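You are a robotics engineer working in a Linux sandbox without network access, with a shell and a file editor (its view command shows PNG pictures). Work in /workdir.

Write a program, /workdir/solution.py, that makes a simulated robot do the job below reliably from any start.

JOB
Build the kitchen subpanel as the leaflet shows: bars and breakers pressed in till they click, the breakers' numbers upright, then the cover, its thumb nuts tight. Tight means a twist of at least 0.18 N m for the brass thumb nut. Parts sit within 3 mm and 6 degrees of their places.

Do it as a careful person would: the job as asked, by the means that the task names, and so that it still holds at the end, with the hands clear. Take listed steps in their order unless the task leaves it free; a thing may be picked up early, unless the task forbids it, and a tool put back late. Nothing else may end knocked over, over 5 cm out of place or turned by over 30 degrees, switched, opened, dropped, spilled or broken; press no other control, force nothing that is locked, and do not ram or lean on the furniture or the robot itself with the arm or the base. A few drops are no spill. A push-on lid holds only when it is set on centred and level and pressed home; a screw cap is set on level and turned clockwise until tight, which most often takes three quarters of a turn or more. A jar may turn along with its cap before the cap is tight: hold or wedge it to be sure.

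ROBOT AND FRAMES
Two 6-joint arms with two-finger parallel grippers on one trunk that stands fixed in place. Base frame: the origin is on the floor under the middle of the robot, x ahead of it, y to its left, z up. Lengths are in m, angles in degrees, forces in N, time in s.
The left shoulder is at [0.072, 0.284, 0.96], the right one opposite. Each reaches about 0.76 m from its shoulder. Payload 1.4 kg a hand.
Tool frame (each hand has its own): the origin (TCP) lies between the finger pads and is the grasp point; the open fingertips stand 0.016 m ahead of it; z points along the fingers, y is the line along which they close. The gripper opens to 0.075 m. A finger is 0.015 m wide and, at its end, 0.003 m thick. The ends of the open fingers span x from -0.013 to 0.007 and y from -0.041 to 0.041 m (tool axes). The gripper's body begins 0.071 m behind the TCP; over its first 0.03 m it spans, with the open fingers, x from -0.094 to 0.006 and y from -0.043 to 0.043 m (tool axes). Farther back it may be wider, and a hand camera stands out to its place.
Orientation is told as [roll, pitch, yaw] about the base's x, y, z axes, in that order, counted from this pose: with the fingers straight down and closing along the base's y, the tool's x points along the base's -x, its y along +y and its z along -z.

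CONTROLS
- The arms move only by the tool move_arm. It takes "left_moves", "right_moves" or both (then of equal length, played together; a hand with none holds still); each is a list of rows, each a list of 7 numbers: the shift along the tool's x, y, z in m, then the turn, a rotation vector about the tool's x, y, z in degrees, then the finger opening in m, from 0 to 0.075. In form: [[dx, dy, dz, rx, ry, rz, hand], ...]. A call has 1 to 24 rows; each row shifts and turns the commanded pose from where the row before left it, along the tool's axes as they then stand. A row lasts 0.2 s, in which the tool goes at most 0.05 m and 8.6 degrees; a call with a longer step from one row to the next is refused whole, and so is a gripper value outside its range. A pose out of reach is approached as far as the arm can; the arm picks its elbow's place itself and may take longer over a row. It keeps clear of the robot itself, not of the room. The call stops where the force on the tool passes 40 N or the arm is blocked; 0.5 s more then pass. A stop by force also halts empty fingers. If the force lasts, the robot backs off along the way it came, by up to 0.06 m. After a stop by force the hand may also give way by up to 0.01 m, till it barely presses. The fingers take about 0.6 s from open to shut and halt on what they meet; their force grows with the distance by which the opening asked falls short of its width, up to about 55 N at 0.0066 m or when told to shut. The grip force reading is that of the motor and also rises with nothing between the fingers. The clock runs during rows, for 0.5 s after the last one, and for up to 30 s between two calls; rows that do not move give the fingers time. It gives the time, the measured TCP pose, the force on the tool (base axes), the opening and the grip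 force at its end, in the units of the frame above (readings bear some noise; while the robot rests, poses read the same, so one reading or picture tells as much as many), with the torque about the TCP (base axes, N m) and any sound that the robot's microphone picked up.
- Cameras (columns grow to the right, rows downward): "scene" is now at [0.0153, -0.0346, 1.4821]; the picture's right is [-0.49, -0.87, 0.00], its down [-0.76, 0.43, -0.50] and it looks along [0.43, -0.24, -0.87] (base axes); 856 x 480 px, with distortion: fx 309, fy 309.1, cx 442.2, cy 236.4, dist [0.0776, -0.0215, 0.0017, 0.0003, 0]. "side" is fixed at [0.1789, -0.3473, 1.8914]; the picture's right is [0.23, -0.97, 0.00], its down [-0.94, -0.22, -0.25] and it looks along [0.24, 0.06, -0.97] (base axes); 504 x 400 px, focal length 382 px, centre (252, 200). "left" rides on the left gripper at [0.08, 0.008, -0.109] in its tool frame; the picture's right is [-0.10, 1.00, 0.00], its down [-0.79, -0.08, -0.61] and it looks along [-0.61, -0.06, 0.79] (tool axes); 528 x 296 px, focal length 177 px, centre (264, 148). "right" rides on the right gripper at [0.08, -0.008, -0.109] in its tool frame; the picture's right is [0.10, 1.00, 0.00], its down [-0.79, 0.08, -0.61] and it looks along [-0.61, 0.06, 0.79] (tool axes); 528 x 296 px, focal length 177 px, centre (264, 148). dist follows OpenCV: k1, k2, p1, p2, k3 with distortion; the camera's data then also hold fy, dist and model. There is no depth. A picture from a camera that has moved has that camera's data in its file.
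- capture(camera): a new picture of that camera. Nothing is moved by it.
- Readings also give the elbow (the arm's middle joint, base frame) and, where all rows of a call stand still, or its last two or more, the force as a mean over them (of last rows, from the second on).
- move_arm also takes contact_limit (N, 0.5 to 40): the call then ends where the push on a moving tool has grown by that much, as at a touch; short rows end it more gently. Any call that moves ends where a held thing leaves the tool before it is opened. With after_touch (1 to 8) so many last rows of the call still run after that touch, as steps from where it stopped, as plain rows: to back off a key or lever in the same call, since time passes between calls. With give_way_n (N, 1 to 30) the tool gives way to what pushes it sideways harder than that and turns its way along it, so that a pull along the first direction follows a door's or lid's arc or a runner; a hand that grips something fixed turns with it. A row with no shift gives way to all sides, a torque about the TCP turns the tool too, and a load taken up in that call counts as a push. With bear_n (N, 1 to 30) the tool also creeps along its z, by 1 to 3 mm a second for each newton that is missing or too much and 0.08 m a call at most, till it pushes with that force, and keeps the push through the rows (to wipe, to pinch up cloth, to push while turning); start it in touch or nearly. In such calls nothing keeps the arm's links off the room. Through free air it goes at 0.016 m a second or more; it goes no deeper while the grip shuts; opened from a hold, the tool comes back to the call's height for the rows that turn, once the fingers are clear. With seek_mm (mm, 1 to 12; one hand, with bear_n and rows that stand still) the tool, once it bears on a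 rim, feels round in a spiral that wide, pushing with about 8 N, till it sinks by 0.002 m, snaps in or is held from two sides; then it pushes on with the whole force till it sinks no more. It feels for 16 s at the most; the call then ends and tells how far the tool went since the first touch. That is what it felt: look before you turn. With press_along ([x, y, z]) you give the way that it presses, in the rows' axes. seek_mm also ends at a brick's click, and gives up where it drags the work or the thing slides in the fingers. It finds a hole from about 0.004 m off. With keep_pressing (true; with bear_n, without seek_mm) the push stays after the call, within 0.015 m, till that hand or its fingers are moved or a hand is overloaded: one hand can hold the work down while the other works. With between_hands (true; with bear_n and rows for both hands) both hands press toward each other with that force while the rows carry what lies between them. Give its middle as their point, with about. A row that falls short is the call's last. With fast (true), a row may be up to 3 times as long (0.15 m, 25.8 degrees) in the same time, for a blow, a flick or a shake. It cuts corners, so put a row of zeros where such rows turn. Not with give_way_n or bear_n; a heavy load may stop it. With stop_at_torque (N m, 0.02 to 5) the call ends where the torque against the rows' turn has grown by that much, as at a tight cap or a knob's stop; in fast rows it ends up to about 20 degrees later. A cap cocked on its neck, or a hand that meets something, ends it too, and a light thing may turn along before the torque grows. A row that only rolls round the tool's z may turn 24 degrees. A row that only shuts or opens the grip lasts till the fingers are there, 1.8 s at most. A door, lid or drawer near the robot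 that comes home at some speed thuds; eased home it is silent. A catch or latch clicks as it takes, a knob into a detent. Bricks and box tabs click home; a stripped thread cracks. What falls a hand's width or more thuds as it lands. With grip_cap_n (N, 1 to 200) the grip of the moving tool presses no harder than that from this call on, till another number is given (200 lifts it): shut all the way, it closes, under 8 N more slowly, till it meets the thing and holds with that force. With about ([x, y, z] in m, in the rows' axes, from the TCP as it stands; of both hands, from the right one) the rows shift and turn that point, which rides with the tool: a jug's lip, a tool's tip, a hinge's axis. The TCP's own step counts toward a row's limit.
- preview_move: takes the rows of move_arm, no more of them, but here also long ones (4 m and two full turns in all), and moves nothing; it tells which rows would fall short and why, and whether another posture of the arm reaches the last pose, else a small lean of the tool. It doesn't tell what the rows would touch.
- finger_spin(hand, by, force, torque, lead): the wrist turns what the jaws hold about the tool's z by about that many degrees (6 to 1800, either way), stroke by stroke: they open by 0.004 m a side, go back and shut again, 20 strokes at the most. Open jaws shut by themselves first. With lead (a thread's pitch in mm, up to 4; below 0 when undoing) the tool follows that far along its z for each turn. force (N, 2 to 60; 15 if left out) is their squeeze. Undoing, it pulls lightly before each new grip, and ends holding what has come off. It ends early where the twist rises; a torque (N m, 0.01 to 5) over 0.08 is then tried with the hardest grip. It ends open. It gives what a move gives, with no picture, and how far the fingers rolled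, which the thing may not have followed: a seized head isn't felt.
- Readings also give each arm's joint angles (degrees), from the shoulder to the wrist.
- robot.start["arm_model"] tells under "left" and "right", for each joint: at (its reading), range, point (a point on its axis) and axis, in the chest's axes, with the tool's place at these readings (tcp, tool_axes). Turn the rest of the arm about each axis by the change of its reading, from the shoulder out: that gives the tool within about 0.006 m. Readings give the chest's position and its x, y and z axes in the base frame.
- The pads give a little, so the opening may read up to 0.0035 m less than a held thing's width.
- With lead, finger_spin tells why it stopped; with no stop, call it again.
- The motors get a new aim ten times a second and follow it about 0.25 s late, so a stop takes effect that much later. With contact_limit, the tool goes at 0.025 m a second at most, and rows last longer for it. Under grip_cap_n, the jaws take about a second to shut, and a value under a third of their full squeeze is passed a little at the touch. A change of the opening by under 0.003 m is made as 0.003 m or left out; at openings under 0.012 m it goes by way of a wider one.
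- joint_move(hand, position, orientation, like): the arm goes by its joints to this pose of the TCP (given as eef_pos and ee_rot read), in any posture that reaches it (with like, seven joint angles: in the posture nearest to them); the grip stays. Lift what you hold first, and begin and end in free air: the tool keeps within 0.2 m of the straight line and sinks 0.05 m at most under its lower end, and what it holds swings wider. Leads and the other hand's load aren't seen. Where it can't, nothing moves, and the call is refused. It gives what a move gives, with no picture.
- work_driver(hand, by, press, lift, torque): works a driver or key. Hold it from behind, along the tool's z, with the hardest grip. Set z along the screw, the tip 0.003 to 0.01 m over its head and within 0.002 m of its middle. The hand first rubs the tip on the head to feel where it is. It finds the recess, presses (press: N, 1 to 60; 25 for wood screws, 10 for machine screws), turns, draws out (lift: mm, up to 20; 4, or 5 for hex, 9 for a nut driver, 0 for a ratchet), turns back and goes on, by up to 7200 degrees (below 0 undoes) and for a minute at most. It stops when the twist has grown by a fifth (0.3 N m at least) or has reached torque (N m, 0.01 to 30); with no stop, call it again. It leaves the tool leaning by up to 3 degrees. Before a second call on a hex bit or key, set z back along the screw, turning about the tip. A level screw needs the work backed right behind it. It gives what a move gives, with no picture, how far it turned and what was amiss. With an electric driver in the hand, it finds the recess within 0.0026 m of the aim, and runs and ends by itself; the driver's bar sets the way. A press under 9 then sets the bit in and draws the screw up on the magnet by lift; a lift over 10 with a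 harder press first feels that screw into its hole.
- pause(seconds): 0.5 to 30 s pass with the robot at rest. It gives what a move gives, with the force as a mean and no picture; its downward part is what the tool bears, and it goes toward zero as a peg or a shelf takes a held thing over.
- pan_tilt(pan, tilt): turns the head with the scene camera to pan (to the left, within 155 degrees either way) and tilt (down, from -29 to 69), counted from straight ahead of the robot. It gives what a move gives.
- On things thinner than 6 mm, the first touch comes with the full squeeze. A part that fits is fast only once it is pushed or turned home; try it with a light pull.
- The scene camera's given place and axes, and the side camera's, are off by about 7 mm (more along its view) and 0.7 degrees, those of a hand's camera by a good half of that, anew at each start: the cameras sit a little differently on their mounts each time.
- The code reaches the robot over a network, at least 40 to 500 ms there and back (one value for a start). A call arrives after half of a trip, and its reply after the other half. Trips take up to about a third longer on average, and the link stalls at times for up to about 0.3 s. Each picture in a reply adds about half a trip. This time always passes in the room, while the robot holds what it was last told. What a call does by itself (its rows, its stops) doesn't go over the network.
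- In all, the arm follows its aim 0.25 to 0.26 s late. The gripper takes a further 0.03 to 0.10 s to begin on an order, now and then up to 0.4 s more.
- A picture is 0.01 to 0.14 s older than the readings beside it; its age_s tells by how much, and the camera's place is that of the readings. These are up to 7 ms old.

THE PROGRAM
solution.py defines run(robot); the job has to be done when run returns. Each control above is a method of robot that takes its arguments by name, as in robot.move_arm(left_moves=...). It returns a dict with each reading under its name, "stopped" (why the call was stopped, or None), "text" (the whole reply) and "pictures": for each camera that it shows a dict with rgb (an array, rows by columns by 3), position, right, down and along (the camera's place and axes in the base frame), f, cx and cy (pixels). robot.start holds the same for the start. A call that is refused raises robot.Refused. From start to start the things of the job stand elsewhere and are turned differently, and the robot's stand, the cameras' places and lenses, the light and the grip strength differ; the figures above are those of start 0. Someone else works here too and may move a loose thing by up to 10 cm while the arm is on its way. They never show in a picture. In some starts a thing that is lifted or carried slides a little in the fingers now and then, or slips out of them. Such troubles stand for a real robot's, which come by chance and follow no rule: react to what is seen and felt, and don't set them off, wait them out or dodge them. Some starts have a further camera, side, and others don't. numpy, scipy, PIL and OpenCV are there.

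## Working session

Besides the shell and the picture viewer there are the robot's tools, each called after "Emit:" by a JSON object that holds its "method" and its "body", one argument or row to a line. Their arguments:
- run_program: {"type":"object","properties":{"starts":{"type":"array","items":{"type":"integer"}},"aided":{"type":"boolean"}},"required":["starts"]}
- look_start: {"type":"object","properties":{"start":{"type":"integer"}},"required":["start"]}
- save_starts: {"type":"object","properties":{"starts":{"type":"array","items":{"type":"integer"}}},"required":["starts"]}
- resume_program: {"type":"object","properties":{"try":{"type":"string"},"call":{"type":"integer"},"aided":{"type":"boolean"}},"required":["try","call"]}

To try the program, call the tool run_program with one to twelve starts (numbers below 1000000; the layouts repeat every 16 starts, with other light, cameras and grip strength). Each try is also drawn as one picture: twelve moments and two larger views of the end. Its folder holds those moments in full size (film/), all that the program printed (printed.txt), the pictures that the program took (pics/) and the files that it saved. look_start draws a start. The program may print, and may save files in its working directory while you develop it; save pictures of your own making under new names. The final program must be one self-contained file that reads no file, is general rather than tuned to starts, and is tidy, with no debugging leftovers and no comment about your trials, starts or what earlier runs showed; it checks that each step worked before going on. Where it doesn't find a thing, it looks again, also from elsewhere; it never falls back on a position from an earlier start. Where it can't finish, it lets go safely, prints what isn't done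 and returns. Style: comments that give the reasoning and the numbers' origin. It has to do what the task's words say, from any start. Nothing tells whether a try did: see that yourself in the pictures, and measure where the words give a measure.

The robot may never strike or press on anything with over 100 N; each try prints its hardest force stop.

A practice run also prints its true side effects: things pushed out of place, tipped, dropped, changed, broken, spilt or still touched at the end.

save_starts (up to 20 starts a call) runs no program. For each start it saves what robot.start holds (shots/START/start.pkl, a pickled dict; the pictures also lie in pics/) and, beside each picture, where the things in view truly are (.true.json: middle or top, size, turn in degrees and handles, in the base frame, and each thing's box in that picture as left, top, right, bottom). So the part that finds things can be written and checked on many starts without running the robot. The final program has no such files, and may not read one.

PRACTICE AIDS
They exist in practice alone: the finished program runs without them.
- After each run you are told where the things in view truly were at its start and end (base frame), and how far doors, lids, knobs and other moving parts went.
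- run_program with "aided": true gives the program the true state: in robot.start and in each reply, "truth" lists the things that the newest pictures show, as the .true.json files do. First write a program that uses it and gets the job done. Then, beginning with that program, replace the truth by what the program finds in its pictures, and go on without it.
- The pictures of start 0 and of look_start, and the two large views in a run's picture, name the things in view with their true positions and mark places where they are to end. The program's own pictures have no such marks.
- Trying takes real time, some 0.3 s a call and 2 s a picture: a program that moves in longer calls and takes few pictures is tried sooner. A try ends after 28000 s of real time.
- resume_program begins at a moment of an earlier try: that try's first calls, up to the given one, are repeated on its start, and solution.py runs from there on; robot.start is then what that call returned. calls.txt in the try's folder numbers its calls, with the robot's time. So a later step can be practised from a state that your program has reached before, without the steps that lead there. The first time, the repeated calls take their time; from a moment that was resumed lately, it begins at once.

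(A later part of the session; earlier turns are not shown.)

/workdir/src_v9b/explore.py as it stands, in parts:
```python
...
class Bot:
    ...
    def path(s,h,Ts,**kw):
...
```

```bash
cd /workdir; python ev.py 042 | cut -c1-2500; for r in runs/042*; do grep saved $r/notes.txt | tail -1; ls -la --time-style=full-iso $r/notes.txt | cut -c30-; done; cat ev.py nn.py
```

```text
042_start53 38:GRUrx20/28U P21* 80:NEUlx10/10U 83:replan 83:NEUlx10/10U 86:replan 86:NEUlx10/10U P15* 131:NESly40/40Sry50/40Urx10/10U d 148:NESry50/40Urx10/10U d 169:NEUrx10/10U P24* 207:GRSrx50/40Uly30/30U d 226:GRUly30/30U dx4 P23* 326:REUry30/30Uly20/20U d 342:REUly20/20U d P24* 381:RESrx50/40Ury30/30U d 398:REUry30/30U P27* 441:BLSrx0/0S d 461:drag 473:BLSrz50/50S d 490:drag 499:!stopped in row 9 (right hand): t 501:dragx2 516:RESrx50/40Ury30/30U d 535:REUry30/30U P14* 584:BLSrx50/40Uly20/20U d 602:BLUly20/20U P14* 650:BLSrx0/0Srx50/40Ury30/30U d 668:BLSrx50/40Ury30/30U d 686:BLUry30/30U P23* 751:BLSrx50/40Ury20/20U d 769:BLUry20/20U dx2 P23* 825:WHSrz50/50Srx30/60Uly30/30U d 843:WHSrx30/60Uly30/30U d 863:WHUly30/30U P28* 976:WHSrz50/50Srx50/40Ury30/30U d 995:WHSrx50/40Ury30/30U d 1012:WHUry30/30U P22* 1056:COUlx25/25U d 1104:coverx2 1107:THUly35/35U sx3 dx2 1238:turned2200 True 1241:THUry35/35U sx2 dx3 1378:turned2185 True 1381:THUly0/0U 1395:!fingers missed 1397:THUly0/0U dx2 1504:turned2175 True 1507:THUry10/10U dx2 1620:turned2175 True 1625:end 

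042_start57 39:dragx4 111:GRSrx50/40U s d 132:dragx45 583:FAILED 583:NESlz30/60Elx50/40Ulx0/0U d 604:NEElx50/40Ulx0/0Ux2 622:NEElx60/30Ulx10/10U d 641:NEUlx10/10U P15* 700:dragx50 1200:FAILED 1201:end 

042_start59 38:GRUry30/30U d 55:dragx3 128:BLUry30/30U d 147:dragx3 216:NOMOVE 250:dragx23 751:GRSrz30/60Erx70/28U d 771:GRErx70/28U 781:GRSrz20/20Slz30/60Elx60/36U d 799:GRSlz30/60Elx60/36U d 821:GRElx60/36U P14 862:NOTFAST P19 879:NOTFAST P16* 897:NESlz30/60Elx50/40Ulx10/10U d 917:NEElx50/40Ulx10/10U d 936:NEUlx10/10U P24* 976:NESlz30/60Elx50/40Urx10/11U d 999:NEElx50/40Urx10/11U 1002:replan 1002:NEElx50/40Urx10/11U d 1019:NEUrx10/11U P15* 1075:GRUry0/0Uly30/30U d 1092:GRUly30/30U d P22* 1136:REUry50/50Uly20/20U d 1160:REUly20/20U dx2 P14* 1206:RESrx50/40Ury30/30U d 1228:REUry30/30U P26* 1274:RESrx0/0Srx50/40Ury30/30U d 1292:RESrx50/40Ury30/30U d 1312:REUry30/30U P21* 1360:BLUry0/0Uly20/20U d 1377:BLUly20/20U P23* 1430:BLSrx0/0Srx50/40Ury30/30U d 1448:BLSrx50/40Ury30/30U d 1469:BLUry30/30U P14* 1514:BLSrz0/0Srx50/40Ury20/20U d 1531:BLSrx50/40Ury20/20U d 1548:BLUry20/20U d P15* 1596:WHUry20/20Uly30/30U d 1613:WHUly30/30U 1711:!breaker doesn't find its pla d 1722:WHUly30/30U 1806:!breaker doesn't find its pla d 1818:WHUly30/30U P23*x2 1898:WHSrz0/0Srx50/40Ury20/20U d 1918:WHSrx50/40Ury20/20U d 1937:WHUry20/20U P22* 1998:COUlx30/30U d 2038:coverx2 2041:THUly35/35U dx2 

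042_start62 37:GRSlz30/60Elx60/38U d 56:GRElx60/38U P14 98:NOTFAST P16* 114:NEUlx10/11U P15* 166:NESlz40/50Erx60/30Ulx20/20U d 184:NEErx60/30Ulx20/20U 188:replan 188:NESry50/40Urx20/20U 199:!fingers missed 201:NESry50/40Urx20/20U 212:!fingers missed 214:NESry50/40Urx20/20U 227:!fingers missed 229:NESry50/40Urx20/20U d 248:NEUrx20/20U P21* 303:GRSrz50/50Srx50/40Uly30/30U d 325:GRSrx50/40Uly30/30U d 344:GRUly30/30U dx2 P27* 399:RESrx0/0Srx30/60Uly30/30U d 416:RESrx30/60Uly30/30U d 433:REUly30/30U dx3 P23* 504:RESrz50/40Ery40/50Uly40/40U d 523:REEry40/50Uly40/40U d 544:REUly40/40U P19* 587:RESrz10/10Srx30/60Uly40/40U d 606:RESrx30/60Uly40/40U d 623:REUly40/40U P12* 688:BLSrz10/10Srx30/60Uly30/30U d 705:BLSrx30/60Uly30/30U d 723:BLUly30/30U P14* 827:BLSrz30/60Ery50/40U d 848:BLEry50/40U P21* 890:BLSrz30/60Ery50/40U d 909:BLEry50/40U d P26* 950:WHUry0/0Uly30/30U d 969:WHUly30/30U 1066:!breaker doesn't find its pla d 1077:WHUly30/30U P22* 1208:WHSlz30/60Ery50/40U d 1227:WHEry50/40U 1240:!grasp doesn't suit place d 1251:WHEry50/40U 1261:!grasp doesn't suit place d 1272:WHEry50/40U 1283:!grasp doesn't suit place d 1296:WHEry50/40U P20* P24* 1368:COUlx35/35U d 1416:coverx2 1419:THUly40/40U dx7 1648:turned2225 True 1651:THUry45/45U dx4 1722:!no nut between fingers 1724:THUry45/45U dx4 

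1625 t3462 saved end cpu 329 rss 299
8 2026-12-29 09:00:16.781107638 +0000 runs/042_start53/notes.txt
1201 t3018 saved end cpu 913 rss 426
7 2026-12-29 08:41:31.499214466 +0000 runs/042_start57/notes.txt
2124 t3716 saved end cpu 666 rss 458
2 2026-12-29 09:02:05.067159068 +0000 runs/042_start59/notes.txt
1877 t3257 saved end cpu 354 rss 282
7 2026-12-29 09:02:01.967597566 +0000 runs/042_start62/notes.txt
import sys,re,glob
# ev.py RUNPREFIX [a b]: compact stream of events
a,b=(int(sys.argv[2]),int(sys.argv[3])) if len(sys.argv)>3 else (0,99999)
for run in sorted(glob.glob('runs/%s*'%sys.argv[1])):
    out=[];L=[l.rstrip() for l in open(run+'/notes.txt')];downs=0
    for i,l in enumerate(L):
        w=l.split()
        if len(w)<3 or not w[0].isdigit():
            out.append(('',l[-80:]));continue
        if not a<=int(w[0])<=b: continue
        k=w[2];s=None
        if k=='plan': s='%s%s'%(w[3][:2].upper(),re.sub(r'\[.*\]','',' '.join(w[4:]).split(' ',1)[1] if w[3]!='cover' else ' '.join(w[4:])).replace('-',''))
        elif k=='press' and not (i+1<len(L) and ' press ' in L[i+1]): s='P%.0f%s'%(float(w[3]),'*' if 'snap' in l else '')
        elif k=='SETBACK': s='!'+' '.join(w[4 if w[3]=='cover' else 5:])[:32].replace('the ','')
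        elif k=='NOT': s='NOTFAST'
        elif k=='NO': s='NOMOVE'
        elif k in('drag','replan','blocked','strayed','end','turned','cover'): s=k+(' '.join(w[3:5]) if k=='turned' else '')
        elif 'FAILED' in l: s='FAILED'
        elif k=='watch' and 'slid' in l: s='s'
        elif k=='down': s='d'
        if s: out.append((w[0],s))
    t=[];prev=None;c=0
    for n,s in out+[('',None)]:
        if s==prev: c+=1;continue
        if prev: t.append(('' if len(prev)<3 or prev[0]=='P' else pn+':')+prev+('x%d'%c if c>1 else ''))
        prev,pn,c=s,n,1
    print(run[5:],' '.join(t),'\n')
import sys,re,glob
# nn.py run a b [regex to drop]
run=sorted(glob.glob('runs/%s*'%sys.argv[1]))[0];a,b=int(sys.argv[2]),int(sys.argv[3]);drop=sys.argv[4] if len(sys.argv)>4 else 'saved|examine|close|align'
L=[l.rstrip() for l in open(run+'/notes.txt')]
for i,l in enumerate(L):
    w=l.split()
    if not w or not w[0].isdigit() or not a<=int(w[0])<=b or re.search(drop,l): continue
    if w[2]=='press' and i+1<len(L) and ' press ' in L[i+1]: continue
    l=re.sub(r'the arm stopped: stopped in row \d+|; the commanded pose.*| breaker|the arm was | on something outside','',l)
    print(re.sub(r' t\d+','',l,count=1)[:150])
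```

```bash
cd /workdir; python - <<'E'
import os,glob,re
for run in ['042_start53','042_start57','041_start45']:
    L=[l.split() for l in open(f'runs/{run}/notes.txt') if ' saved ' in l]
    t0=None;prev=None;o=[]
    for w in L:
        f=f'runs/{run}/c/{w[0]}.cell'
        if not os.path.exists(f): continue
        m=os.path.getmtime(f);t0=t0 or m
        o.append((int(w[0]),int(w[1][1:]),int(w[-3]),int(m-t0)))
    print(run,o[::max(1,len(o)//14)],o[-1])
E
python nn.py 042_start57 39 180 'saved|close|align' | head -70
```

```text
042_start53 [(38, 102, 29, 0), (86, 233, 48, 180), (169, 394, 73, 439), (311, 641, 107, 847), (381, 777, 120, 1038), (441, 886, 130, 1212), (504, 1012, 152, 1399), (584, 1147, 167, 1603), (668, 1308, 184, 1855), (769, 1482, 209, 2161), (863, 1640, 228, 2426), (1012, 1890, 264, 2840), (1107, 2061, 292, 3104), (1289, 2524, 305, 3804), (1507, 3160, 318, 4738)] (1625, 3462, 329, 5146)
042_start57 [(39, 87, 30, 0), (153, 423, 162, 497), (223, 606, 218, 754), (293, 785, 271, 980), (363, 964, 323, 1228), (433, 1146, 379, 1476), (503, 1333, 440, 1746), (573, 1517, 496, 2003), (700, 1736, 539, 2373), (760, 1886, 586, 2581), (830, 2067, 639, 2803), (900, 2244, 690, 3026), (970, 2426, 745, 3272), (1040, 2603, 795, 3527), (1110, 2777, 841, 3740), (1180, 2959, 898, 3959)] (1201, 3018, 913, 4031)
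041_start45 [(42, 99, 34, 0), (119, 264, 56, 325), (227, 444, 81, 647), (321, 598, 96, 872), (417, 741, 115, 1116), (534, 921, 131, 1432), (609, 1032, 148, 1620), (715, 1208, 167, 1909), (801, 1332, 187, 2137), (894, 1487, 208, 2415), (991, 1666, 232, 2752), (1112, 1852, 260, 3108), (1176, 1960, 271, 3289), (1320, 2176, 304, 3700), (1692, 3031, 341, 5217)] (1692, 3031, 341, 5217)
39 missing []
39 next neutral bar inf inf
39 next red inf inf
39 next white inf inf
39 drag white 0.2 right [645 -112] [-52 -30]
42 examine white [1.40 1.40 1.37 0.83 0.81] [0.50 0.49 0.45 0.09 0.08] [5520] 0 True [-3 0 -2 -0 -0 0] lead 0.18
51 examine white [0.88 1.46 1.51 0.86] [0.13 0.68 0.76 0.11] [5562] 2 True [10 0 9 -0 -19 0] lead 0.25
51 next neutral bar inf inf
51 next red inf inf
51 drag red 0.3 right [607 18] [67 -117]
55 examine red [1.35 1.35 1.35] [0.56 0.55 0.56] [4114] 0 True [-2 0 -0 0 -0 0] lead 0.12
64 examine red [-0.46 -0.46] [0.04 0.04] [3084] 0 False [-2 0 -0 0 -1 0] lead 0.12
64 examine red [-0.46 -0.46] [0.04 0.04] [3084] 0 False [-2 0 -0 0 -1 0] lead 0.13
72 find red False 8 [190 -394 38 -58 76 58]
90 find red True 4 [186 -391 12 -90 6 -6]
90 next neutral bar inf inf
90 drag neutral bar 2.1 left [634 226] [0 -90]
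94 examine neutral bar [0.00 0.00 0.00] [0.00 0.00 0.00] [0] 0 False [0 0 0 0 0 0] lead 0.10
94 examine neutral bar [0.00 0.00 0.00] [0.00 0.00 0.00] [0] 0 False [0 0 0 0 0 0] lead 0.10
101 find neutral bar True 3 [120 -52 7 -119 -15 -119]
101 next neutral bar inf inf
101 drag neutral bar 0.4 left [646 179] [0 -75]
104 examine neutral bar [0.00 0.00 0.00] [0.00 0.00 0.00] [0] 0 False [0 0 0 0 0 0] lead 0.10
104 examine neutral bar [0.00 0.00 0.00] [0.00 0.00 0.00] [0] 0 False [0 0 0 0 0 0] lead 0.10
111 find neutral bar True 4 [120 -52 7 -119 -15 -119]
111 next neutral bar inf inf
111 next green 1.8 0.1
111 plan green S[502 6]-rx50/40-U
115 examine green [0.79 0.42 0.38 0.46 -0.21 0.49 0.28 0.28 0.61 -0.15] [0.49 0.17 0.22 0.27 0.22 0.46 0.13 0.24 0.26 0.20] [4986] 0 True [-7 0 9 0 4 
115 examine blue [1.43 1.43 1.43 1.43] [0.49 0.48 0.48 0.49] [9159] 0 True [-6 0 2 0 1 -0] lead 0.10
120 gripped [-0.4 -0.5 0.2 0.1 -0.1 -0.4] w 39.8 of 40.0, open 60 [-2 -18 15]
121 carry to 0 0.0
124 watch [41.6 -19.1 18.3 -6.8 -10.9 0.6] held 0.57 [4.6 -0.3 -9.4 0.5 1.1 0.5] slid 0 0.00 T[7.0 -2.8 5.0]
130 down [2.3 -1.4 0.3 -0.1 -0.1 0.3] [2.7 -2.1 -0.8 -0.3 -0.2 0.2] [2.9 -1.9 -0.4 -0.2 -0.2 0.2]
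132 next neutral bar inf inf
132 drag neutral bar 1.6 left [646 179] [0 -180]
136 examine neutral bar [0.00 0.00 0.00] [0.00 0.00 0.00] [0] 0 False [0 0 0 0 0 0] lead 0.10
136 examine neutral bar [0.00 0.00 0.00] [0.00 0.00 0.00] [0] 0 False [0 0 0 0 0 0] lead 0.10
143 find neutral bar True 4 [120 -52 7 -12 89 12]
143 next neutral bar inf inf
143 drag neutral bar 1.6 left [646 179] [0 -180]
146 examine neutral bar [0.00 0.00 0.00] [0.00 0.00 0.00] [0] 0 False [0 0 0 0 0 0] lead 0.10
146 examine neutral bar [0.00 0.00 0.00] [0.00 0.00 0.00] [0] 0 False [0 0 0 0 0 0] lead 0.10
153 find neutral bar True 3 [120 -52 7 -119 -15 -119]
153 next neutral bar inf inf
153 drag neutral bar 1.6 left [646 179] [0 -180]
156 examine neutral bar [0.00 0.00 0.00] [0.00 0.00 0.00] [0] 0 False [0 0 0 0 0 0] lead 0.10
156 examine neutral bar [0.00 0.00 0.00] [0.00 0.00 0.00] [0] 0 False [0 0 0 0 0 0] lead 0.10
163 find neutral bar True 4 [120 -52 7 -12 89 12]
163 next neutral bar inf inf
163 drag neutral bar 1.6 left [646 179] [0 -180]
166 examine neutral bar [0.00 0.00 0.00] [0.00 0.00 0.00] [0] 0 False [0 0 0 0 0 0] lead 0.10
166 examine neutral bar [0.00 0.00 0.00] [0.00 0.00 0.00] [0] 0 False [0 0 0 0 0 0] lead 0.10
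173 find neutral bar True 4 [121 -52 7 -11 89 11]
173 next neutral bar inf inf
173 drag neutral bar 1.5 left [646 179] [0 -180]
176 examine neutral bar [0.00 0.00 0.00] [0.00 0.00 0.00] [0] 0 False [0 0 0 0 0 0] lead 0.10
176 examine neutral bar [0.00 0.00 0.00] [0.00 0.00 0.00] [0] 0 False [0 0 0 0 0 0] lead 0.10
```

```bash
cd /workdir; python nn.py 042_start53 1107 1625 'saved|close|examine|watch|stroke' | head -70; echo; python nn.py 042_start62 1419 1877 'saved|close|examine|stroke' | head -90
```

```text
1107 cover [0.5 -1.4 0.4 0.0 0.3 -0.0] [0.69 0.84] [np.float64(0.0016084211654036307), np.float64(0.0015725656121043513)] T[0.5 -0.6 -0.2]
1107 next thumb nut 3.0 0.0
1107 plan thumb nut U[331 78]-ly35/35-U
1119 gripped [-0.2 0.3 0.4 0.3 0.1 0.4] w 24.4 of 26.0, open 46 [0 0 20]
1120 carry to 7 1.3
1136 down [-0.9 -0.1 3.3 -1.2 -0.0 -0.8] [-1.1 0.1 3.0 -1.2 0.1 -0.9] [-0.9 0.2 4.3 -1.3 0.1 -1.0]
1136 felt -4.1 elev 85
1143 aim 0 T[5.0 0.0 14.5]
1148 down [-0.8 -0.0 1.2 -3.4 1.3 -0.9] [-0.7 -1.0 0.1 -4.4 1.1 -1.0] [-0.3 -1.2 1.0 -5.2 0.9 -1.0]
1153 nut height [0.0 -0.0 6.0] 0.74 215 0.81 T[0.0 0.0 5.5]
1238 turned 2200 True
1241 nut height [-0.2 0.2 0.2] 0.63 177 0.78 T[0.0 0.0 0.5]
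1241 next thumb nut 4.8 0.0
1241 plan thumb nut U[337 -27]-ry35/35-U
1252 gripped [0.5 -0.4 -0.8 -0.2 0.1 -0.4] w 24.6 of 26.0, open 46 [0 0 20]
1253 carry to 17 4.2
1266 down [-0.1 0.2 2.5 2.6 -0.3 2.2] [0.8 1.6 2.3 3.2 -0.6 2.3] [2.2 3.0 3.1 3.8 -1.1 2.4]
1266 felt -5.3 elev 88
1275 aim 0 T[4.0 0.0 10.5]
1279 down [1.9 3.5 7.4 1.1 0.5 -1.0] [2.8 4.4 7.3 1.4 0.3 -0.9] [2.2 4.3 7.9 1.4 0.5 -1.0]
1282 aim 0.003 T[-0.0 -1.0 6.5]
1287 down [1.2 -0.2 -0.6 -0.7 2.0 -0.9] [1.4 -0.1 -0.5 -0.7 1.9 -0.8] [1.5 -0.1 0.3 -0.7 1.8 -0.7]
1293 nut height [0.0 0.1 5.3] 0.93 1500 0.77 T[-0.0 0.0 5.5]
1378 turned 2185 True
1381 nut height [-0.1 0.1 0.6] 0.84 1471 0.75 T[-0.0 0.0 -0.5]
1381 next thumb nut 1.5 0.0
1381 plan thumb nut U[308 -76]-ly0/0-U
1393 gripped [0.3 7.1 -2.2 -1.4 0.5 0.5] w 47.3 of 26.0, open 46 [0 0 20]
1395 SETBACK thumb nut the fingers missed
1397 next thumb nut 1.5 0.0
1397 plan thumb nut U[303 -81]-ly0/0-U
1407 gripped [-0.4 -0.9 -0.1 0.5 0.2 -0.4] w 24.4 of 26.0, open 46 [0 0 20]
1408 carry to 4 0.0
1424 down [-1.4 0.3 4.6 1.1 -1.6 1.8] [-1.5 -0.2 4.4 1.1 -1.5 1.8] [-2.2 -0.3 4.9 1.2 -1.4 1.8]
1424 felt -3.5 elev 58
1431 aim 0 T[164.0 0.0 -14.5]
1435 down [-1.1 0.9 0.5 2.4 0.6 0.4] [-1.0 0.1 0.0 2.3 0.6 0.5] [-1.1 0.2 0.4 2.4 0.6 0.6]
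1441 nut height [-0.0 0.2 5.9] 0.91 707 0.86 T[164.0 0.0 -0.5]
1504 turned 2175 True
1507 nut height [0.0 0.2 1.0] 0.92 676 0.96 T[164.0 0.0 -0.5]
1507 next thumb nut 1.5 0.0
1507 plan thumb nut U[539 -190]-ry10/10-U
1517 gripped [0.3 -0.6 3.7 0.2 0.7 -0.2] w 24.6 of 26.0, open 46 [0 0 20]
1518 carry to 7 0.0
1541 down [-0.1 -1.5 6.0 -4.8 -3.6 -1.2] [-0.4 -1.3 5.9 -5.0 -3.5 -1.1] [-0.3 -1.5 6.6 -5.0 -3.6 -1.1]
1541 felt -1.8 elev 70
1548 aim 0 T[1.0 0.0 5.5]
1552 down [0.1 0.2 -0.1 2.6 1.8 -1.4] [0.3 0.4 -0.4 2.6 1.8 -1.5] [0.4 0.5 -0.2 2.6 1.7 -1.5]
1557 nut height [0.1 0.3 5.2] 0.72 1825 0.80 T[0.0 0.0 5.5]
1620 turned 2175 True
1623 nut height [0.1 0.2 -0.2] 0.82 1831 0.81 T[0.0 0.0 -0.5]
1625 end 0 latched 12

1419 cover [1.1 -1.3 0.5 0.0 0.1 0.0] [0.74 0.87] [np.float64(0.001662834671289374), np.float64(0.0018837986268360476)] T[-0.1 -0.6 -0.3]
1419 next thumb nut 7.7 0.0
1419 plan thumb nut U[364 88]-ly40/40-U
1430 gripped [-1.2 -0.7 0.5 -0.6 -0.6 -0.2] w 24.8 of 26.0, open 46 [0 0 20]
1431 carry to 23 6.3
1433 watch [7.8 -3.2 24.6 -1.1 -2.1 0.2] held 0.85 [-0.1 0.1 0.2 0.0 0.2 -0.0]  747 0.67 T[-3.5 1.2 1.3]
1436 watch [-2.1 -1.4 0.9 0.2 0.2 -0.2] held 0.85 [-0.1 0.1 0.3 0.0 0.7 -0.0]  906 0.69 T[-2.4 -1.4 0.6]
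1441 watch [1.4 -0.0 1.8 -0.2 -0.2 1.9] held 0.84 [-0.1 0.1 0.2 0.0 0.7 -0.0]  732 0.68 T[-1.9 -0.8 0.7]
1445 down [4.8 -0.8 7.0 -0.3 -0.7 1.8] [6.6 -0.9 6.6 -0.3 -0.8 1.9] [8.9 -1.4 7.8 -0.4 -1.5 1.9]
1445 felt -0.6 elev 20
1453 aim 0 T[5.0 -2.0 14.5]
1457 down [5.0 -1.5 7.5 -1.3 -0.3 -0.4] [6.1 -1.7 7.3 -1.3 -0.5 -0.4] [7.2 -0.9 9.6 -1.1 -0.7 -0.3]
1464 aim 0.003 T[-3.0 -0.0 2.5]
1468 down [3.5 -0.5 6.3 -0.8 0.9 -0.2] [3.7 -0.7 3.9 -0.8 0.8 -0.3] [4.1 0.2 5.0 -0.6 0.6 -0.1]
1475 aim -0.003 T[1.0 -2.0 3.5]
1479 down [-3.1 0.5 7.3 -0.9 0.5 -0.9] [-2.3 1.0 4.0 -0.6 0.5 -0.7] [-2.2 1.0 4.6 -0.6 0.5 -0.8]
1483 watch [-0.7 0.7 -0.9 -1.5 2.0 -1.9] held 0.90 [0.3 -0.0 0.2 -0.0 0.1 0.0]  1038 0.72 T[-2.7 -1.2 0.4]
1488 down [2.9 0.4 5.5 -1.5 1.0 -2.1] [4.1 0.3 4.8 -1.5 0.8 -2.1] [4.6 0.1 6.0 -1.5 0.6 -2.1]
1488 felt -2.4 elev 21
1495 aim 0 T[7.0 -4.0 6.5]
1499 down [1.1 -0.2 7.7 -1.3 -0.1 0.1] [2.6 -0.5 7.5 -1.4 -0.5 0.0] [3.0 -0.7 8.7 -1.4 -0.7 0.0]
1506 aim 0.003 T[1.0 -2.0 2.5]
1510 down [-0.9 0.4 8.2 -0.3 0.7 -1.1] [-1.8 2.0 1.2 0.2 1.3 -0.9] [-1.7 1.5 0.9 0.1 1.3 -1.1]
1515 nut height [-0.0 0.1 5.5] 0.62 200 0.66 T[-0.0 -0.0 5.5]
1648 turned 2225 True
1651 nut height [0.0 -0.0 2.0] 0.21 288 0.14 T[-0.0 -0.0 0.5]
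1651 next thumb nut 10.9 0.0
1651 plan thumb nut U[415 148]-ry45/45-U
1660 gripped [-0.9 1.6 0.7 -0.3 -0.0 0.1] w 24.8 of 26.0, open 46 [0 0 20]
1661 carry to 1 9.7
1663 watch [7.8 -0.3 26.2 2.0 -1.2 -0.3] held 0.91 [-0.4 -0.0 -0.3 -0.1 -0.0 0.1]  721 0.70 T[-0.6 -1.4 0.7]
1669 watch [-3.1 1.8 -3.4 0.4 0.7 -0.4] held 0.91 [-0.4 -0.0 -0.3 -0.1 0.1 0.1]  946 0.75 T[-0.9 -0.9 0.9]
1674 watch [-0.8 0.2 -1.1 -0.5 -0.1 -0.2] held 0.91 [-0.4 -0.0 -0.3 -0.1 -0.0 0.1]  898 0.75 T[-1.1 -1.4 0.6]
1679 down [1.8 1.7 6.3 -0.4 -0.6 -0.5] [2.2 2.2 6.0 -0.4 -0.7 -0.6] [3.9 4.5 7.0 -0.4 -1.1 -0.5]
1679 felt -1.4 elev 16
1685 aim 0 T[4.0 -1.0 0.5]
1690 down [2.1 -0.7 7.0 -0.8 -0.8 -1.3] [2.6 -0.5 7.0 -0.7 -1.0 -1.3] [3.3 -0.5 8.1 -0.5 -1.5 -1.3]
1696 aim 0.003 T[2.0 -1.0 5.5]
1701 down [0.4 0.4 6.4 -0.2 -0.3 -0.4] [0.3 0.1 6.2 -0.3 -0.2 -0.5] [0.3 -0.1 7.2 -0.3 -0.3 -0.5]
1709 aim -0.003 T[9.0 1.0 8.5]
1714 down [3.5 1.1 3.5 -0.3 0.1 2.4] [7.7 2.4 -5.9 0.1 -1.2 2.4] [9.2 3.1 -6.4 0.2 -1.4 2.4]
1719 nut height [-0.0 0.0 2.0] 0.37 1413 0.78 T[16.0 3.0 0.5]
1722 SETBACK thumb nut no nut between the fingers
1724 next thumb nut 10.8 0.0
1724 plan thumb nut U[437 -153]-ry45/45-U
1732 gripped [0.9 -0.8 1.2 0.1 -0.0 -0.4] w 24.8 of 26.0, open 46 [0 0 20]
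1733 carry to 13 9.3
1735 watch [2.2 1.8 27.5 0.4 -1.1 0.0] held 0.86 [-0.7 -0.0 -0.5 -0.1 -0.4 0.1]  848 0.72 T[-1.1 -0.8 0.4]
1740 watch [-1.0 -0.5 -3.4 1.2 0.8 1.5] held 0.87 [-0.6 -0.1 -0.5 -0.1 -0.0 0.1]  993 0.75 T[-1.0 -1.5 0.8]
1744 down [3.0 0.6 8.0 1.5 0.1 1.5] [3.2 0.4 7.7 1.5 0.1 1.5] [3.9 0.3 8.5 1.4 0.3 1.5]
1744 felt 0.1 elev 16
1751 aim 0 T[0.0 -0.0 2.5]
1756 down [4.5 2.0 8.1 1.5 0.0 -0.4] [5.3 1.8 7.9 1.7 -0.0 -0.4] [6.3 1.8 8.9 1.7 -0.3 -0.4]
1764 aim 0.003 T[-3.0 -1.0 7.5]
1768 down [-0.6 -0.9 9.0 -0.8 -0.2 1.5] [0.9 -0.1 7.1 -0.6 -0.8 1.6] [1.3 0.6 8.3 -0.8 -1.0 1.5]
1776 aim -0.003 T[1.0 -0.0 -1.5]
1781 down [-2.2 -0.5 -1.2 -0.1 1.0 -0.7] [-2.2 -0.7 -1.2 -0.1 0.8 -0.8] [-2.1 -0.7 -0.9 -0.1 0.9 -0.8]
1786 nut height [-0.2 0.1 6.1] 0.69 1238 0.73 T[0.0 -0.0 5.5]
1877 TIME
```

```bash
cd /workdir; python nn.py 042_start59 1613 1900 'saved|close|examine|stroke|next' | cut -c1-135 | head -75
```

```text
1613 plan white U[364 60]-ly30/30-U
1621 gripped [1.9 1.8 2.5 -0.3 0.4 0.4] w 24.0 of 24.6, open 45 [0 0 16]
1622 carry to 0 4.4
1624 watch [13.8 -10.2 58.8 -3.8 -5.8 0.5] held 0.58 [-0.9 0.1 -0.3 -0.4 1.1 1.0]  1884 0.82 T[-1.3 0.3 1.0]
1630 watch [-3.9 -1.5 -3.4 0.7 1.1 -0.6] held 0.70 [-1.0 -0.1 -0.1 -0.5 0.8 1.1]  2453 0.79 T[-1.3 0.0 0.6]
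1635 watch [-2.3 0.4 -1.2 1.1 0.3 0.7] held 0.72 [-0.9 -0.1 -0.2 -0.6 1.0 1.1]  2376 0.80 T[-1.4 -0.7 0.4]
1639 watch [-0.2 0.0 0.2 1.1 -0.0 0.4] held 0.69 [-1.0 -0.1 -0.2 -0.6 0.9 1.0]  2320 0.80 T[-1.3 -0.3 1.0]
1641 edge down [1.3 -0.5 0.1 1.1 -0.1 0.7]
1642 edge across [1.1 -3.7 2.9 -0.7 -0.3 -0.3]
1643 between [-2.7 -2.4 1.2 -0.3 0.4 -0.2]
1647 watch [2.0 3.2 -1.9 0.6 -0.9 0.2] held 0.58 [-0.8 0.0 0.1 -0.4 1.8 0.8]  2440 0.76 T[-1.9 -0.2 0.4]
1651 watch [0.6 0.1 -6.1 -0.1 -0.2 -0.0] held 0.54 [-1.0 -0.1 -0.2 -0.4 1.0 0.7]  2391 0.77 T[-1.9 -0.4 0.5]
1654 watch [-0.2 -0.0 -5.7 -0.0 0.1 0.1] held 0.56 [-1.0 -0.1 -0.2 -0.4 0.9 0.7]  2426 0.77 T[-1.3 -0.4 1.2]
1658 watch [2.8 0.5 0.9 1.1 -0.8 0.1] held 0.59 [-1.0 -0.1 -0.1 -0.4 0.9 0.7]  2411 0.78 T[-1.5 -0.4 0.7]
1661 watch [-0.3 0.0 -8.5 0.0 0.0 0.0] held 0.58 [-1.0 -0.0 -0.1 -0.4 0.8 0.7]  2413 0.77 T[-1.2 -0.4 1.0]
1664 watch [-1.0 -0.2 -8.5 -0.2 0.2 0.1] held 0.61 [-1.1 -0.0 -0.0 -0.5 0.6 0.8]  2421 0.76 T[-0.6 -0.3 0.9]
1669 watch [-0.4 0.3 -5.5 0.3 0.1 -0.2] held 0.50 [-1.0 -0.1 -0.1 -0.4 0.9 0.6]  2406 0.77 T[-1.1 -0.5 1.0]
1675 watch [2.3 0.6 2.6 1.2 -0.6 0.1] held 0.52 [-1.0 -0.1 -0.1 -0.4 0.9 0.7]  2416 0.77 T[-1.1 -0.4 1.0]
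1681 watch [-2.4 0.2 -7.8 0.2 0.6 -0.2] held 0.54 [-1.0 -0.1 -0.1 -0.4 0.8 0.7]  2463 0.76 T[-1.5 -0.4 1.3]
1685 watch [-1.7 0.2 -8.3 0.1 0.5 -0.4] held 0.56 [-1.1 -0.1 -0.0 -0.4 0.7 0.7]  2450 0.77 T[-1.1 -0.5 0.8]
1691 watch [1.5 -0.2 -0.9 0.1 -1.9 -0.2] held 0.59 [-0.5 -0.0 0.5 -0.4 3.5 0.7]  2492 0.79 T[-2.8 -0.3 0.4]
1696 watch [0.4 1.1 6.2 1.8 0.8 -0.6] held 0.51 [-1.1 -0.1 -0.2 -0.4 0.3 0.6]  2448 0.78 T[-1.1 -0.5 1.4]
1699 watch [-2.0 -0.0 -2.1 0.1 1.5 0.1] held 0.54 [-1.1 -0.0 -0.2 -0.3 0.5 0.6]  2489 0.78 T[-1.4 -0.4 0.6]
1703 watch [-1.6 0.0 1.7 0.1 1.4 -0.1] held 0.48 [-1.1 -0.1 -0.1 -0.3 0.7 0.6]  2434 0.77 T[-0.7 -0.4 0.8]
1707 watch [-1.2 0.0 5.3 0.2 1.6 -0.1] held 0.48 [-1.1 -0.0 -0.2 -0.2 0.6 0.5]  2451 0.78 T[-1.3 -0.3 1.2]
1711 watch [2.2 1.6 5.1 2.4 0.8 -0.8] held 0.50 [-1.0 -0.2 -0.2 -0.3 0.9 0.5]  2420 0.78 T[-1.9 -0.7 1.5]
1711 SETBACK white the doesn't find its place
1713 carry to 0 0.0
1715 watch [17.2 -9.1 31.7 -3.2 -4.4 -0.2] held 0.72 [-0.7 -0.0 -0.3 -0.4 1.1 0.7]  1704 0.73 T[-1.6 -1.6 1.0]
1720 down [-0.3 -0.7 0.4 0.2 -0.8 0.3] [-0.9 -0.6 -0.7 0.4 -0.7 0.2] [-1.7 -0.5 -0.2 0.5 -0.6 0.3]
1722 plan white U[364 58]-ly30/30-U
1733 gripped [-1.3 -0.6 -0.2 1.3 1.5 -0.2] w 24.0 of 24.6, open 45 [0 0 16]
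1734 carry to 0 3.4
1736 watch [15.4 -10.3 60.2 -2.3 -6.4 -0.5] held 0.63 [-0.3 0.1 -0.3 0.6 1.3 -0.9]  1919 0.84 T[-1.6 0.3 0.5]
1742 watch [-2.0 -2.1 -1.1 -0.2 0.1 0.8] held 0.69 [-0.3 0.1 -0.2 0.7 1.6 -0.8]  2271 0.81 T[-1.8 -0.0 0.2]
1747 watch [-3.4 1.4 -7.9 1.1 0.6 -0.0] held 0.71 [-0.3 0.1 -0.2 0.6 1.4 -0.7]  2421 0.80 T[-1.5 0.3 1.1]
1752 watch [0.4 0.5 2.9 0.9 -0.4 0.1] held 0.69 [-0.3 0.1 -0.2 0.5 1.4 -0.8]  2230 0.82 T[-1.8 0.1 0.3]
1755 edge down [-1.0 0.9 1.1 1.0 -0.1 0.5]
1756 edge across [0.4 -3.5 3.2 -0.5 -0.4 -0.6]
1757 between [-2.2 -3.8 -0.4 -0.1 0.2 -0.3]
1761 watch [1.6 3.8 7.0 0.2 0.0 -0.2] held 0.59 [-0.4 -0.0 -0.0 0.2 1.4 -0.6]  2450 0.74 T[-1.1 0.5 0.5]
1765 watch [3.1 0.2 6.0 0.1 -1.0 -0.0] held 0.62 [-0.3 -0.0 0.3 0.3 2.3 -0.7]  2394 0.77 T[-2.1 0.4 0.5]
1771 watch [1.7 0.0 0.5 -0.2 1.0 -0.2] held 0.59 [-0.4 -0.0 -0.1 0.2 0.7 -0.7]  2475 0.75 T[-0.9 0.2 1.0]
1776 watch [5.5 0.4 1.0 1.2 0.8 -0.3] held 0.61 [-0.2 -0.0 -0.2 0.3 0.6 -0.6]  2345 0.75 T[-1.2 -0.2 0.5]
1779 watch [2.8 -0.1 -8.4 -0.4 1.4 0.4] held 0.62 [-0.2 -0.0 -0.2 0.2 0.5 -0.6]  2337 0.77 T[-1.2 0.7 0.9]
1782 watch [2.9 -0.1 -8.4 -0.2 1.4 0.2] held 0.58 [-0.2 -0.0 -0.2 0.2 0.5 -0.5]  2333 0.76 T[-1.2 0.6 0.9]
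1785 watch [2.8 -0.0 -8.4 -0.1 1.4 0.1] held 0.60 [-0.2 -0.0 -0.2 0.2 0.4 -0.4]  2339 0.76 T[-1.2 0.6 0.9]
1786 watch [5.6 0.2 -0.4 0.5 0.7 0.5] held 0.59 [-0.1 -0.0 -0.3 0.2 0.4 -0.4]  2334 0.75 T[-1.2 0.6 0.9]
1789 watch [2.9 -0.1 -8.4 -0.3 1.3 0.3] held 0.59 [-0.2 -0.1 -0.2 0.1 0.4 -0.3]  2322 0.77 T[-1.2 0.5 0.9]
1792 watch [3.3 0.1 -8.4 -0.0 1.0 0.1] held 0.58 [-0.1 -0.0 -0.3 0.2 0.5 -0.3]  2309 0.76 T[-1.4 0.5 0.9]
1795 watch [3.2 -0.1 -8.4 -0.1 1.0 -0.0] held 0.59 [-0.1 -0.1 -0.3 0.1 0.4 -0.3]  2310 0.77 T[-1.3 0.5 0.9]
1796 watch [6.0 0.1 -0.4 0.2 0.2 0.9] held 0.60 [-0.1 -0.0 -0.3 0.1 0.4 -0.3]  2309 0.77 T[-1.3 0.5 0.9]
1799 watch [3.4 0.1 -8.4 0.1 1.0 -0.0] held 0.59 [-0.2 -0.0 -0.2 0.2 0.4 -0.4]  2304 0.76 T[-1.4 0.4 0.9]
1802 watch [3.4 0.0 -8.4 0.0 1.0 0.0] held 0.60 [-0.1 -0.0 -0.3 0.2 0.4 -0.3]  2307 0.76 T[-1.5 0.4 0.9]
1805 watch [3.5 0.0 -8.5 -0.0 0.9 -0.0] held 0.56 [-0.1 -0.0 -0.3 0.2 0.4 -0.3]  2305 0.76 T[-1.5 0.4 0.9]
1806 watch [6.3 0.2 -0.5 0.3 0.1 0.9] held 0.56 [-0.1 -0.0 -0.3 0.2 0.5 -0.3]  2306 0.75 T[-1.6 0.5 1.0]
1806 SETBACK white the doesn't find its place
1808 carry to 0 0.0
1810 watch [10.2 -17.8 33.2 -3.5 -3.8 -0.3] held 0.75 [-0.1 0.1 0.1 0.4 0.7 -0.5]  1783 0.74 T[-0.7 -0.9 -0.6]
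1816 down [3.2 -3.4 0.6 -0.5 -0.2 -0.1] [3.1 -3.2 0.4 -0.5 -0.1 -0.1] [3.6 -3.0 0.8 -0.5 -0.2 -0.2]
1818 plan white U[366 54]-ly30/30-U
1827 gripped [1.3 1.4 1.3 -0.2 0.1 -0.0] w 24.0 of 24.6, open 45 [0 0 16]
1828 carry to 0 3.5
1830 watch [8.2 -11.3 58.2 -3.3 -5.3 -0.0] held 0.62 [-0.4 -0.2 -0.1 -0.5 0.9 0.6]  1957 0.84 T[-1.1 -0.2 0.5]
1835 watch [-0.1 -3.5 2.1 0.7 -0.6 0.3] held 0.67 [-0.3 -0.0 -0.2 -0.2 1.2 0.4]  2295 0.81 T[-1.2 -0.1 1.1]
1840 watch [0.3 0.4 -2.3 1.4 -0.6 0.1] held 0.69 [-0.4 -0.1 -0.1 -0.5 1.1 0.6]  2297 0.82 T[-1.5 -0.5 0.6]
1845 watch [-1.0 0.5 -0.4 1.4 -0.4 0.7] held 0.70 [-0.4 -0.1 -0.1 -0.4 1.1 0.5]  2299 0.82 T[-1.3 -0.6 0.7]
1847 edge down [-0.7 0.2 0.8 1.3 -0.6 0.7]
1848 edge across [-1.9 -3.6 2.2 -0.5 -0.1 -0.3]
1849 between [-4.0 -1.2 -3.5 -0.0 0.6 -0.4]
1855 watch [-1.5 2.5 -5.3 0.5 0.9 -0.4] held 0.60 [-0.5 -0.1 0.0 -0.4 0.7 0.5]  2535 0.76 T[-1.5 -0.6 0.8]
1860 watch [-1.9 0.0 -5.5 -0.2 1.2 -0.2] held 0.58 [-0.6 -0.1 0.1 -0.5 0.5 0.5]  2469 0.78 T[-1.3 -0.7 1.0]
1863 watch [-1.8 -0.0 -5.6 -0.0 1.2 0.0] held 0.58 [-0.6 -0.2 0.1 -0.5 0.5 0.5]  2476 0.77 T[-0.3 -0.7 1.1]
1869 watch [1.0 1.0 1.6 1.3 0.5 -1.0] held 0.55 [-0.6 -0.1 0.1 -0.5 0.5 0.5]  2469 0.76 T[-0.6 -0.7 0.9]
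1871 fingertip cost 4.8 [-11 0 61] 0
```

```bash
cd /workdir; python nn.py 042_start62 969 1368 'saved|close|examine|stroke|next' | cut -c1-135 | head -90
```

```text
969 plan white U[395 -75]-ly30/30-U
979 gripped [-0.2 1.3 -0.1 -0.0 -0.0 -0.2] w 23.7 of 24.6, open 45 [0 0 16]
980 carry to 0 3.4
982 watch [21.4 -17.8 59.9 -4.6 -6.6 0.3] held 0.54 [-0.2 -0.0 -0.0 -0.4 0.9 0.9]  1767 0.78 T[-1.4 -0.3 1.0]
988 watch [-4.1 -0.2 1.8 0.8 0.3 0.3] held 0.65 [-0.3 0.0 0.1 -0.4 0.8 0.9]  2387 0.77 T[-0.7 0.3 0.4]
993 watch [0.3 -0.6 3.2 1.1 -0.6 -0.4] held 0.64 [-0.3 0.1 0.1 -0.4 0.7 0.9]  2295 0.78 T[-1.4 -0.2 1.0]
995 edge down [0.4 0.2 -0.2 1.4 -0.5 -0.3]
996 edge across [-0.7 -1.9 1.4 -0.1 -0.2 0.0]
997 between [-1.4 -2.9 -1.0 0.1 0.1 -0.2]
1003 watch [0.9 3.8 1.1 0.5 0.6 0.7] held 0.60 [-0.4 0.1 0.2 -0.2 0.6 0.7]  2450 0.72 T[-0.8 -0.1 0.4]
1007 watch [3.3 0.7 0.3 1.6 0.3 0.7] held 0.60 [-0.5 0.1 0.2 -0.2 0.1 0.7]  2334 0.71 T[-0.7 -0.3 0.2]
1011 watch [0.6 -0.0 -7.7 -0.0 1.5 0.1] held 0.60 [-0.5 0.2 0.3 -0.2 0.2 0.7]  2356 0.72 T[-0.0 -0.3 0.2]
1016 watch [-1.1 -0.1 0.1 -0.2 2.5 0.2] held 0.55 [-0.6 0.1 0.0 -0.3 -0.5 0.7]  2361 0.73 T[0.1 -0.3 1.4]
1022 watch [-2.1 -0.2 -0.1 -0.2 3.6 0.7] held 0.58 [-0.8 0.0 -0.2 -0.2 -1.5 0.5]  2338 0.74 T[0.4 -0.1 1.6]
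1028 watch [4.6 0.6 3.4 1.4 0.9 1.5] held 0.60 [-0.4 0.0 0.0 -0.2 0.5 0.5]  2310 0.72 T[-1.4 -0.2 1.1]
1031 watch [1.6 0.1 -5.9 0.2 2.4 0.1] held 0.59 [-0.4 -0.0 0.1 -0.2 0.4 0.5]  2312 0.72 T[-0.6 -0.2 1.4]
1035 watch [1.5 -0.0 -5.8 -0.2 2.3 0.1] held 0.59 [-0.4 0.0 0.1 -0.2 0.3 0.5]  2302 0.72 T[-1.4 -0.3 1.3]
1040 watch [1.1 -0.2 -3.9 -0.3 2.0 0.3] held 0.57 [-0.4 -0.0 0.1 -0.3 0.5 0.5]  2315 0.72 T[-0.8 -0.2 1.4]
1046 watch [1.3 0.3 8.6 1.2 2.2 2.0] held 0.59 [-0.5 -0.0 0.0 -0.3 -0.2 0.4]  2360 0.74 T[-0.9 -0.1 1.0]
1049 watch [2.5 0.2 2.9 0.3 -0.7 -0.1] held 0.64 [0.2 0.0 0.6 -0.2 3.7 0.3]  2368 0.72 T[-3.6 -1.2 0.6]
1055 watch [-13.7 0.5 -4.7 0.2 4.7 -1.3] held 0.55 [-0.3 0.0 -0.0 -0.2 0.6 0.5]  2739 0.74 T[-1.6 -0.6 1.2]
1061 watch [-2.4 -0.6 -0.1 0.2 2.0 -0.8] held 0.49 [-0.9 -0.0 -0.5 -0.2 -2.5 0.3]  2313 0.75 T[0.7 -0.8 1.6]
1066 watch [3.6 0.6 0.0 1.8 -0.9 0.3] held 0.61 [-0.4 -0.1 0.1 -0.4 0.3 0.6]  2347 0.71 T[-1.3 -1.0 0.5]
1066 SETBACK white the doesn't find its place
1068 carry to 0 0.0
1071 watch [9.6 -14.7 29.9 -3.1 -3.3 -0.3] held 0.72 [-0.1 -0.2 0.0 -0.5 0.6 0.7]  1450 0.66 T[-1.1 1.2 0.7]
1075 down [0.0 2.0 0.4 0.8 -0.9 0.5] [-0.9 2.4 -0.3 1.1 -0.6 0.4] [-1.0 2.8 0.6 1.1 -0.5 0.4]
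1077 plan white U[394 -73]-ly30/30-U
1085 gripped [-1.6 1.7 0.4 -0.3 -0.3 -0.1] w 23.7 of 24.6, open 45 [0 0 16]
1086 carry to 0 3.6
1088 watch [16.6 -16.4 64.0 -4.4 -6.5 -0.0] held 0.54 [-1.4 -0.2 -0.8 -0.4 0.3 0.5]  1712 0.80 T[-0.6 -0.6 0.8]
1092 watch [4.9 -2.5 9.1 -1.0 -1.2 0.4] held 0.57 [-1.4 -0.2 -0.9 -0.6 0.6 0.6]  2047 0.77 T[-0.8 -0.5 -0.0]
1095 watch [9.3 -3.6 17.3 -1.1 -2.5 0.1] held 0.59 [-1.3 -0.2 -0.9 -0.5 1.1 0.7]  1888 0.78 T[-1.3 -0.5 -0.2]
1100 watch [-1.6 0.3 -7.9 0.2 0.5 0.5] held 0.70 [-1.4 -0.2 -0.8 -0.5 1.3 0.6]  2303 0.77 T[-1.2 -0.7 -0.0]
1102 edge down [1.0 -0.6 4.8 -0.5 -0.8 0.6]
1108 watch [-3.4 2.4 -2.1 0.6 -0.2 0.2] held 0.66 [-1.3 -0.1 -0.6 -0.4 1.9 0.6]  2337 0.76 T[-1.0 -0.6 0.3]
1113 watch [-6.1 1.7 -7.0 0.5 1.0 -0.5] held 0.68 [-1.4 -0.2 -0.8 -0.5 1.3 0.7]  2413 0.77 T[-1.0 -0.9 0.1]
1118 watch [-0.4 0.5 1.6 0.2 -0.9 -0.3] held 0.69 [-1.3 -0.2 -0.6 -0.5 2.0 0.6]  2255 0.78 T[-1.6 -0.9 0.6]
1120 edge down [2.9 0.1 0.9 0.2 -1.4 -0.1]
1121 edge across [4.5 -5.1 5.7 -1.3 -1.1 -0.1]
1122 between [17.4 -17.0 34.8 -2.9 -4.5 -0.6]
1129 watch [-6.1 2.1 -12.8 1.0 2.1 0.4] held 0.67 [-1.4 -0.2 -0.6 -0.3 0.6 0.6]  2430 0.78 T[-0.7 -0.0 -0.0]
1134 watch [4.6 -1.8 15.2 -0.1 -1.5 -0.2] held 0.64 [-1.2 -0.1 -0.7 -0.4 0.9 0.4]  1983 0.80 T[-1.1 -0.8 1.0]
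1139 watch [0.6 -0.2 -1.3 0.6 -0.6 0.2] held 0.69 [-1.2 -0.1 -0.5 -0.3 1.7 0.4]  2250 0.77 T[-1.7 0.0 0.5]
1142 edge down [2.1 -1.2 1.2 0.2 -1.0 0.5]
1143 edge across [8.0 -6.2 8.0 -1.2 -1.7 -0.0]
1144 between [5.6 -5.5 17.4 -0.6 -1.6 -0.3]
1150 watch [-0.7 0.5 -0.1 0.1 0.2 -0.6] held 0.67 [-1.1 -0.1 -0.6 -0.2 1.6 0.3]  2279 0.77 T[-1.9 0.0 0.2]
1152 edge down [-0.9 1.1 0.4 0.0 0.1 -0.8]
1153 edge across [0.1 -2.1 -11.9 -0.3 0.6 -0.0]
1154 between [-2.1 0.8 -9.2 -0.2 1.0 -0.1]
1158 watch [-1.8 -0.6 6.8 -0.4 1.9 -0.8] held 0.50 [-1.3 -0.1 -0.6 -0.3 0.8 0.4]  2389 0.75 T[-0.8 -0.0 0.7]
1160 watch [-0.9 0.5 2.0 0.4 2.4 -0.2] held 0.55 [-1.5 -0.0 -0.7 -0.0 -0.2 0.1]  2334 0.73 T[-0.1 -0.3 0.5]
1165 watch [0.7 -0.1 0.6 -0.1 1.8 0.0] held 0.53 [-1.4 -0.0 -0.7 -0.1 0.1 0.2]  2323 0.71 T[-0.3 -0.2 0.8]
1168 watch [5.7 0.1 5.4 0.6 0.2 -0.9] held 0.58 [-1.2 -0.1 -0.7 -0.1 0.9 0.4]  2340 0.72 T[-1.0 -0.1 0.1]
1172 watch [-0.1 -0.1 -6.5 -0.1 1.7 0.1] held 0.59 [-1.4 -0.1 -0.5 -0.2 0.5 0.4]  2387 0.73 T[-0.5 -0.2 1.0]
1175 watch [0.4 -0.0 0.4 0.1 2.0 -0.0] held 0.54 [-1.3 -0.0 -0.6 -0.2 0.6 0.4]  2344 0.74 T[-0.2 -0.1 1.1]
1179 watch [3.8 -0.0 4.0 0.6 1.1 -0.8] held 0.60 [-1.3 -0.0 -0.7 -0.2 0.7 0.4]  2387 0.72 T[-0.6 -0.1 0.5]
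1183 watch [0.7 0.1 -7.5 0.1 2.3 0.2] held 0.59 [-1.3 0.0 -0.7 -0.1 0.7 0.4]  2367 0.71 T[-0.5 -0.1 1.0]
1188 watch [-0.9 -0.1 -1.9 -0.1 3.0 -0.1] held 0.56 [-1.4 -0.1 -0.6 -0.3 0.5 0.4]  2345 0.74 T[-0.4 -0.1 0.4]
1192 watch [2.0 0.0 0.9 0.7 2.3 -0.5] held 0.63 [-1.3 -0.0 -0.7 -0.3 0.8 0.5]  2424 0.74 T[-0.5 -0.1 0.6]
1194 fingertip cost 5.0 [-11 0 61] 0
1197 seated [1.2 -0.4 0.6 -0.4 -0.8 -0.1] [0.84 0.69] [0.74 0.61] True left lean 26 T[-0.7 -0.4 0.9]
1204 landed [2.9 -0.1 -1.1 -0.2 -1.6 -1.0]
1206 press 21.8 [8 0 -60] [-0.6 0.6] [22 22 22 22 23] None snap
1208 plan white S[370 32]-lz30/60-E-ry50/40-U
1216 gripped [-0.5 -1.7 1.2 0.4 -0.0 0.5] w 44.8 of 45.0, open 65 [-12 -7 24]
1217 carry to 0 0.0
1219 watch [3.9 -2.4 22.3 -1.0 -3.1 0.4] held 0.74 [-0.5 0.0 -0.3 0.7 1.9 -0.6]  286 0.57 T[1.9 2.4 -2.9]
1225 down [-0.8 -2.0 2.4 -1.1 -2.1 0.7] [-0.9 -2.7 1.3 -1.4 -2.1 0.7] [-0.5 -3.1 3.0 -1.6 -2.2 0.8]
1227 plan white E[396 -269]-ry50/40-U
1237 gripped [-0.4 0.5 0.1 0.1 0.1 -0.3] w 23.7 of 24.6, open 45 [0 0 40]
1238 carry to 0 8.7
1240 watch [17.0 13.3 58.8 2.2 -6.7 0.6] held 0.61 [0.4 0.1 -0.2 -0.1 1.3 0.2]  1626 0.79 T[-0.1 -0.0 -1.1]
1240 SETBACK white the grasp doesn't suit the place
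1242 carry to 0 0.7
1244 watch [23.9 -7.1 26.4 -2.6 -6.5 -0.7] held 0.81 [0.4 0.0 -0.1 -0.1 0.8 0.3]  0 0.00 T[2.6 1.2 4.2]
1249 down [1.3 -0.9 0.1 -0.0 -0.2 0.2] [-1.4 -0.5 -3.5 -0.5 0.4 0.5] [-1.5 -0.2 -3.0 -0.4 0.3 0.6]
1251 plan white E[395 -269]-ry50/40-U
1258 gripped [0.6 2.3 -0.2 -0.2 0.1 -0.3] w 24.1 of 24.6, open 45 [0 0 40]
1259 carry to 0 8.5
1261 watch [14.2 7.8 51.0 1.5 -6.1 0.6] held 0.61 [0.2 0.0 -0.1 -0.4 2.2 0.7]  1791 0.82 T[0.4 0.1 -1.3]
1261 SETBACK white the grasp doesn't suit the place
1263 carry to 0 1.4
1265 watch [21.5 -6.7 29.6 -2.9 -6.1 -0.4] held 0.81 [0.4 -0.1 -0.3 -0.6 1.8 0.7]  0 0.00 T[2.2 1.3 4.6]
1270 down [0.6 -0.4 0.1 0.3 -0.4 0.1] [-0.4 -0.3 -1.0 0.1 -0.2 0.3] [-1.4 0.2 -0.2 0.2 -0.4 0.5]
1272 plan white E[395 -266]-ry50/40-U
1280 gripped [-1.1 0.9 0.7 0.5 -0.7 0.6] w 23.7 of 24.6, open 45 [0 0 40]
1281 carry to 0 8.2
1283 watch [11.0 7.8 54.2 1.5 -6.2 1.1] held 0.63 [0.2 0.3 -0.2 0.0 2.7 0.7]  1795 0.81 T[-0.4 0.1 -1.5]
```

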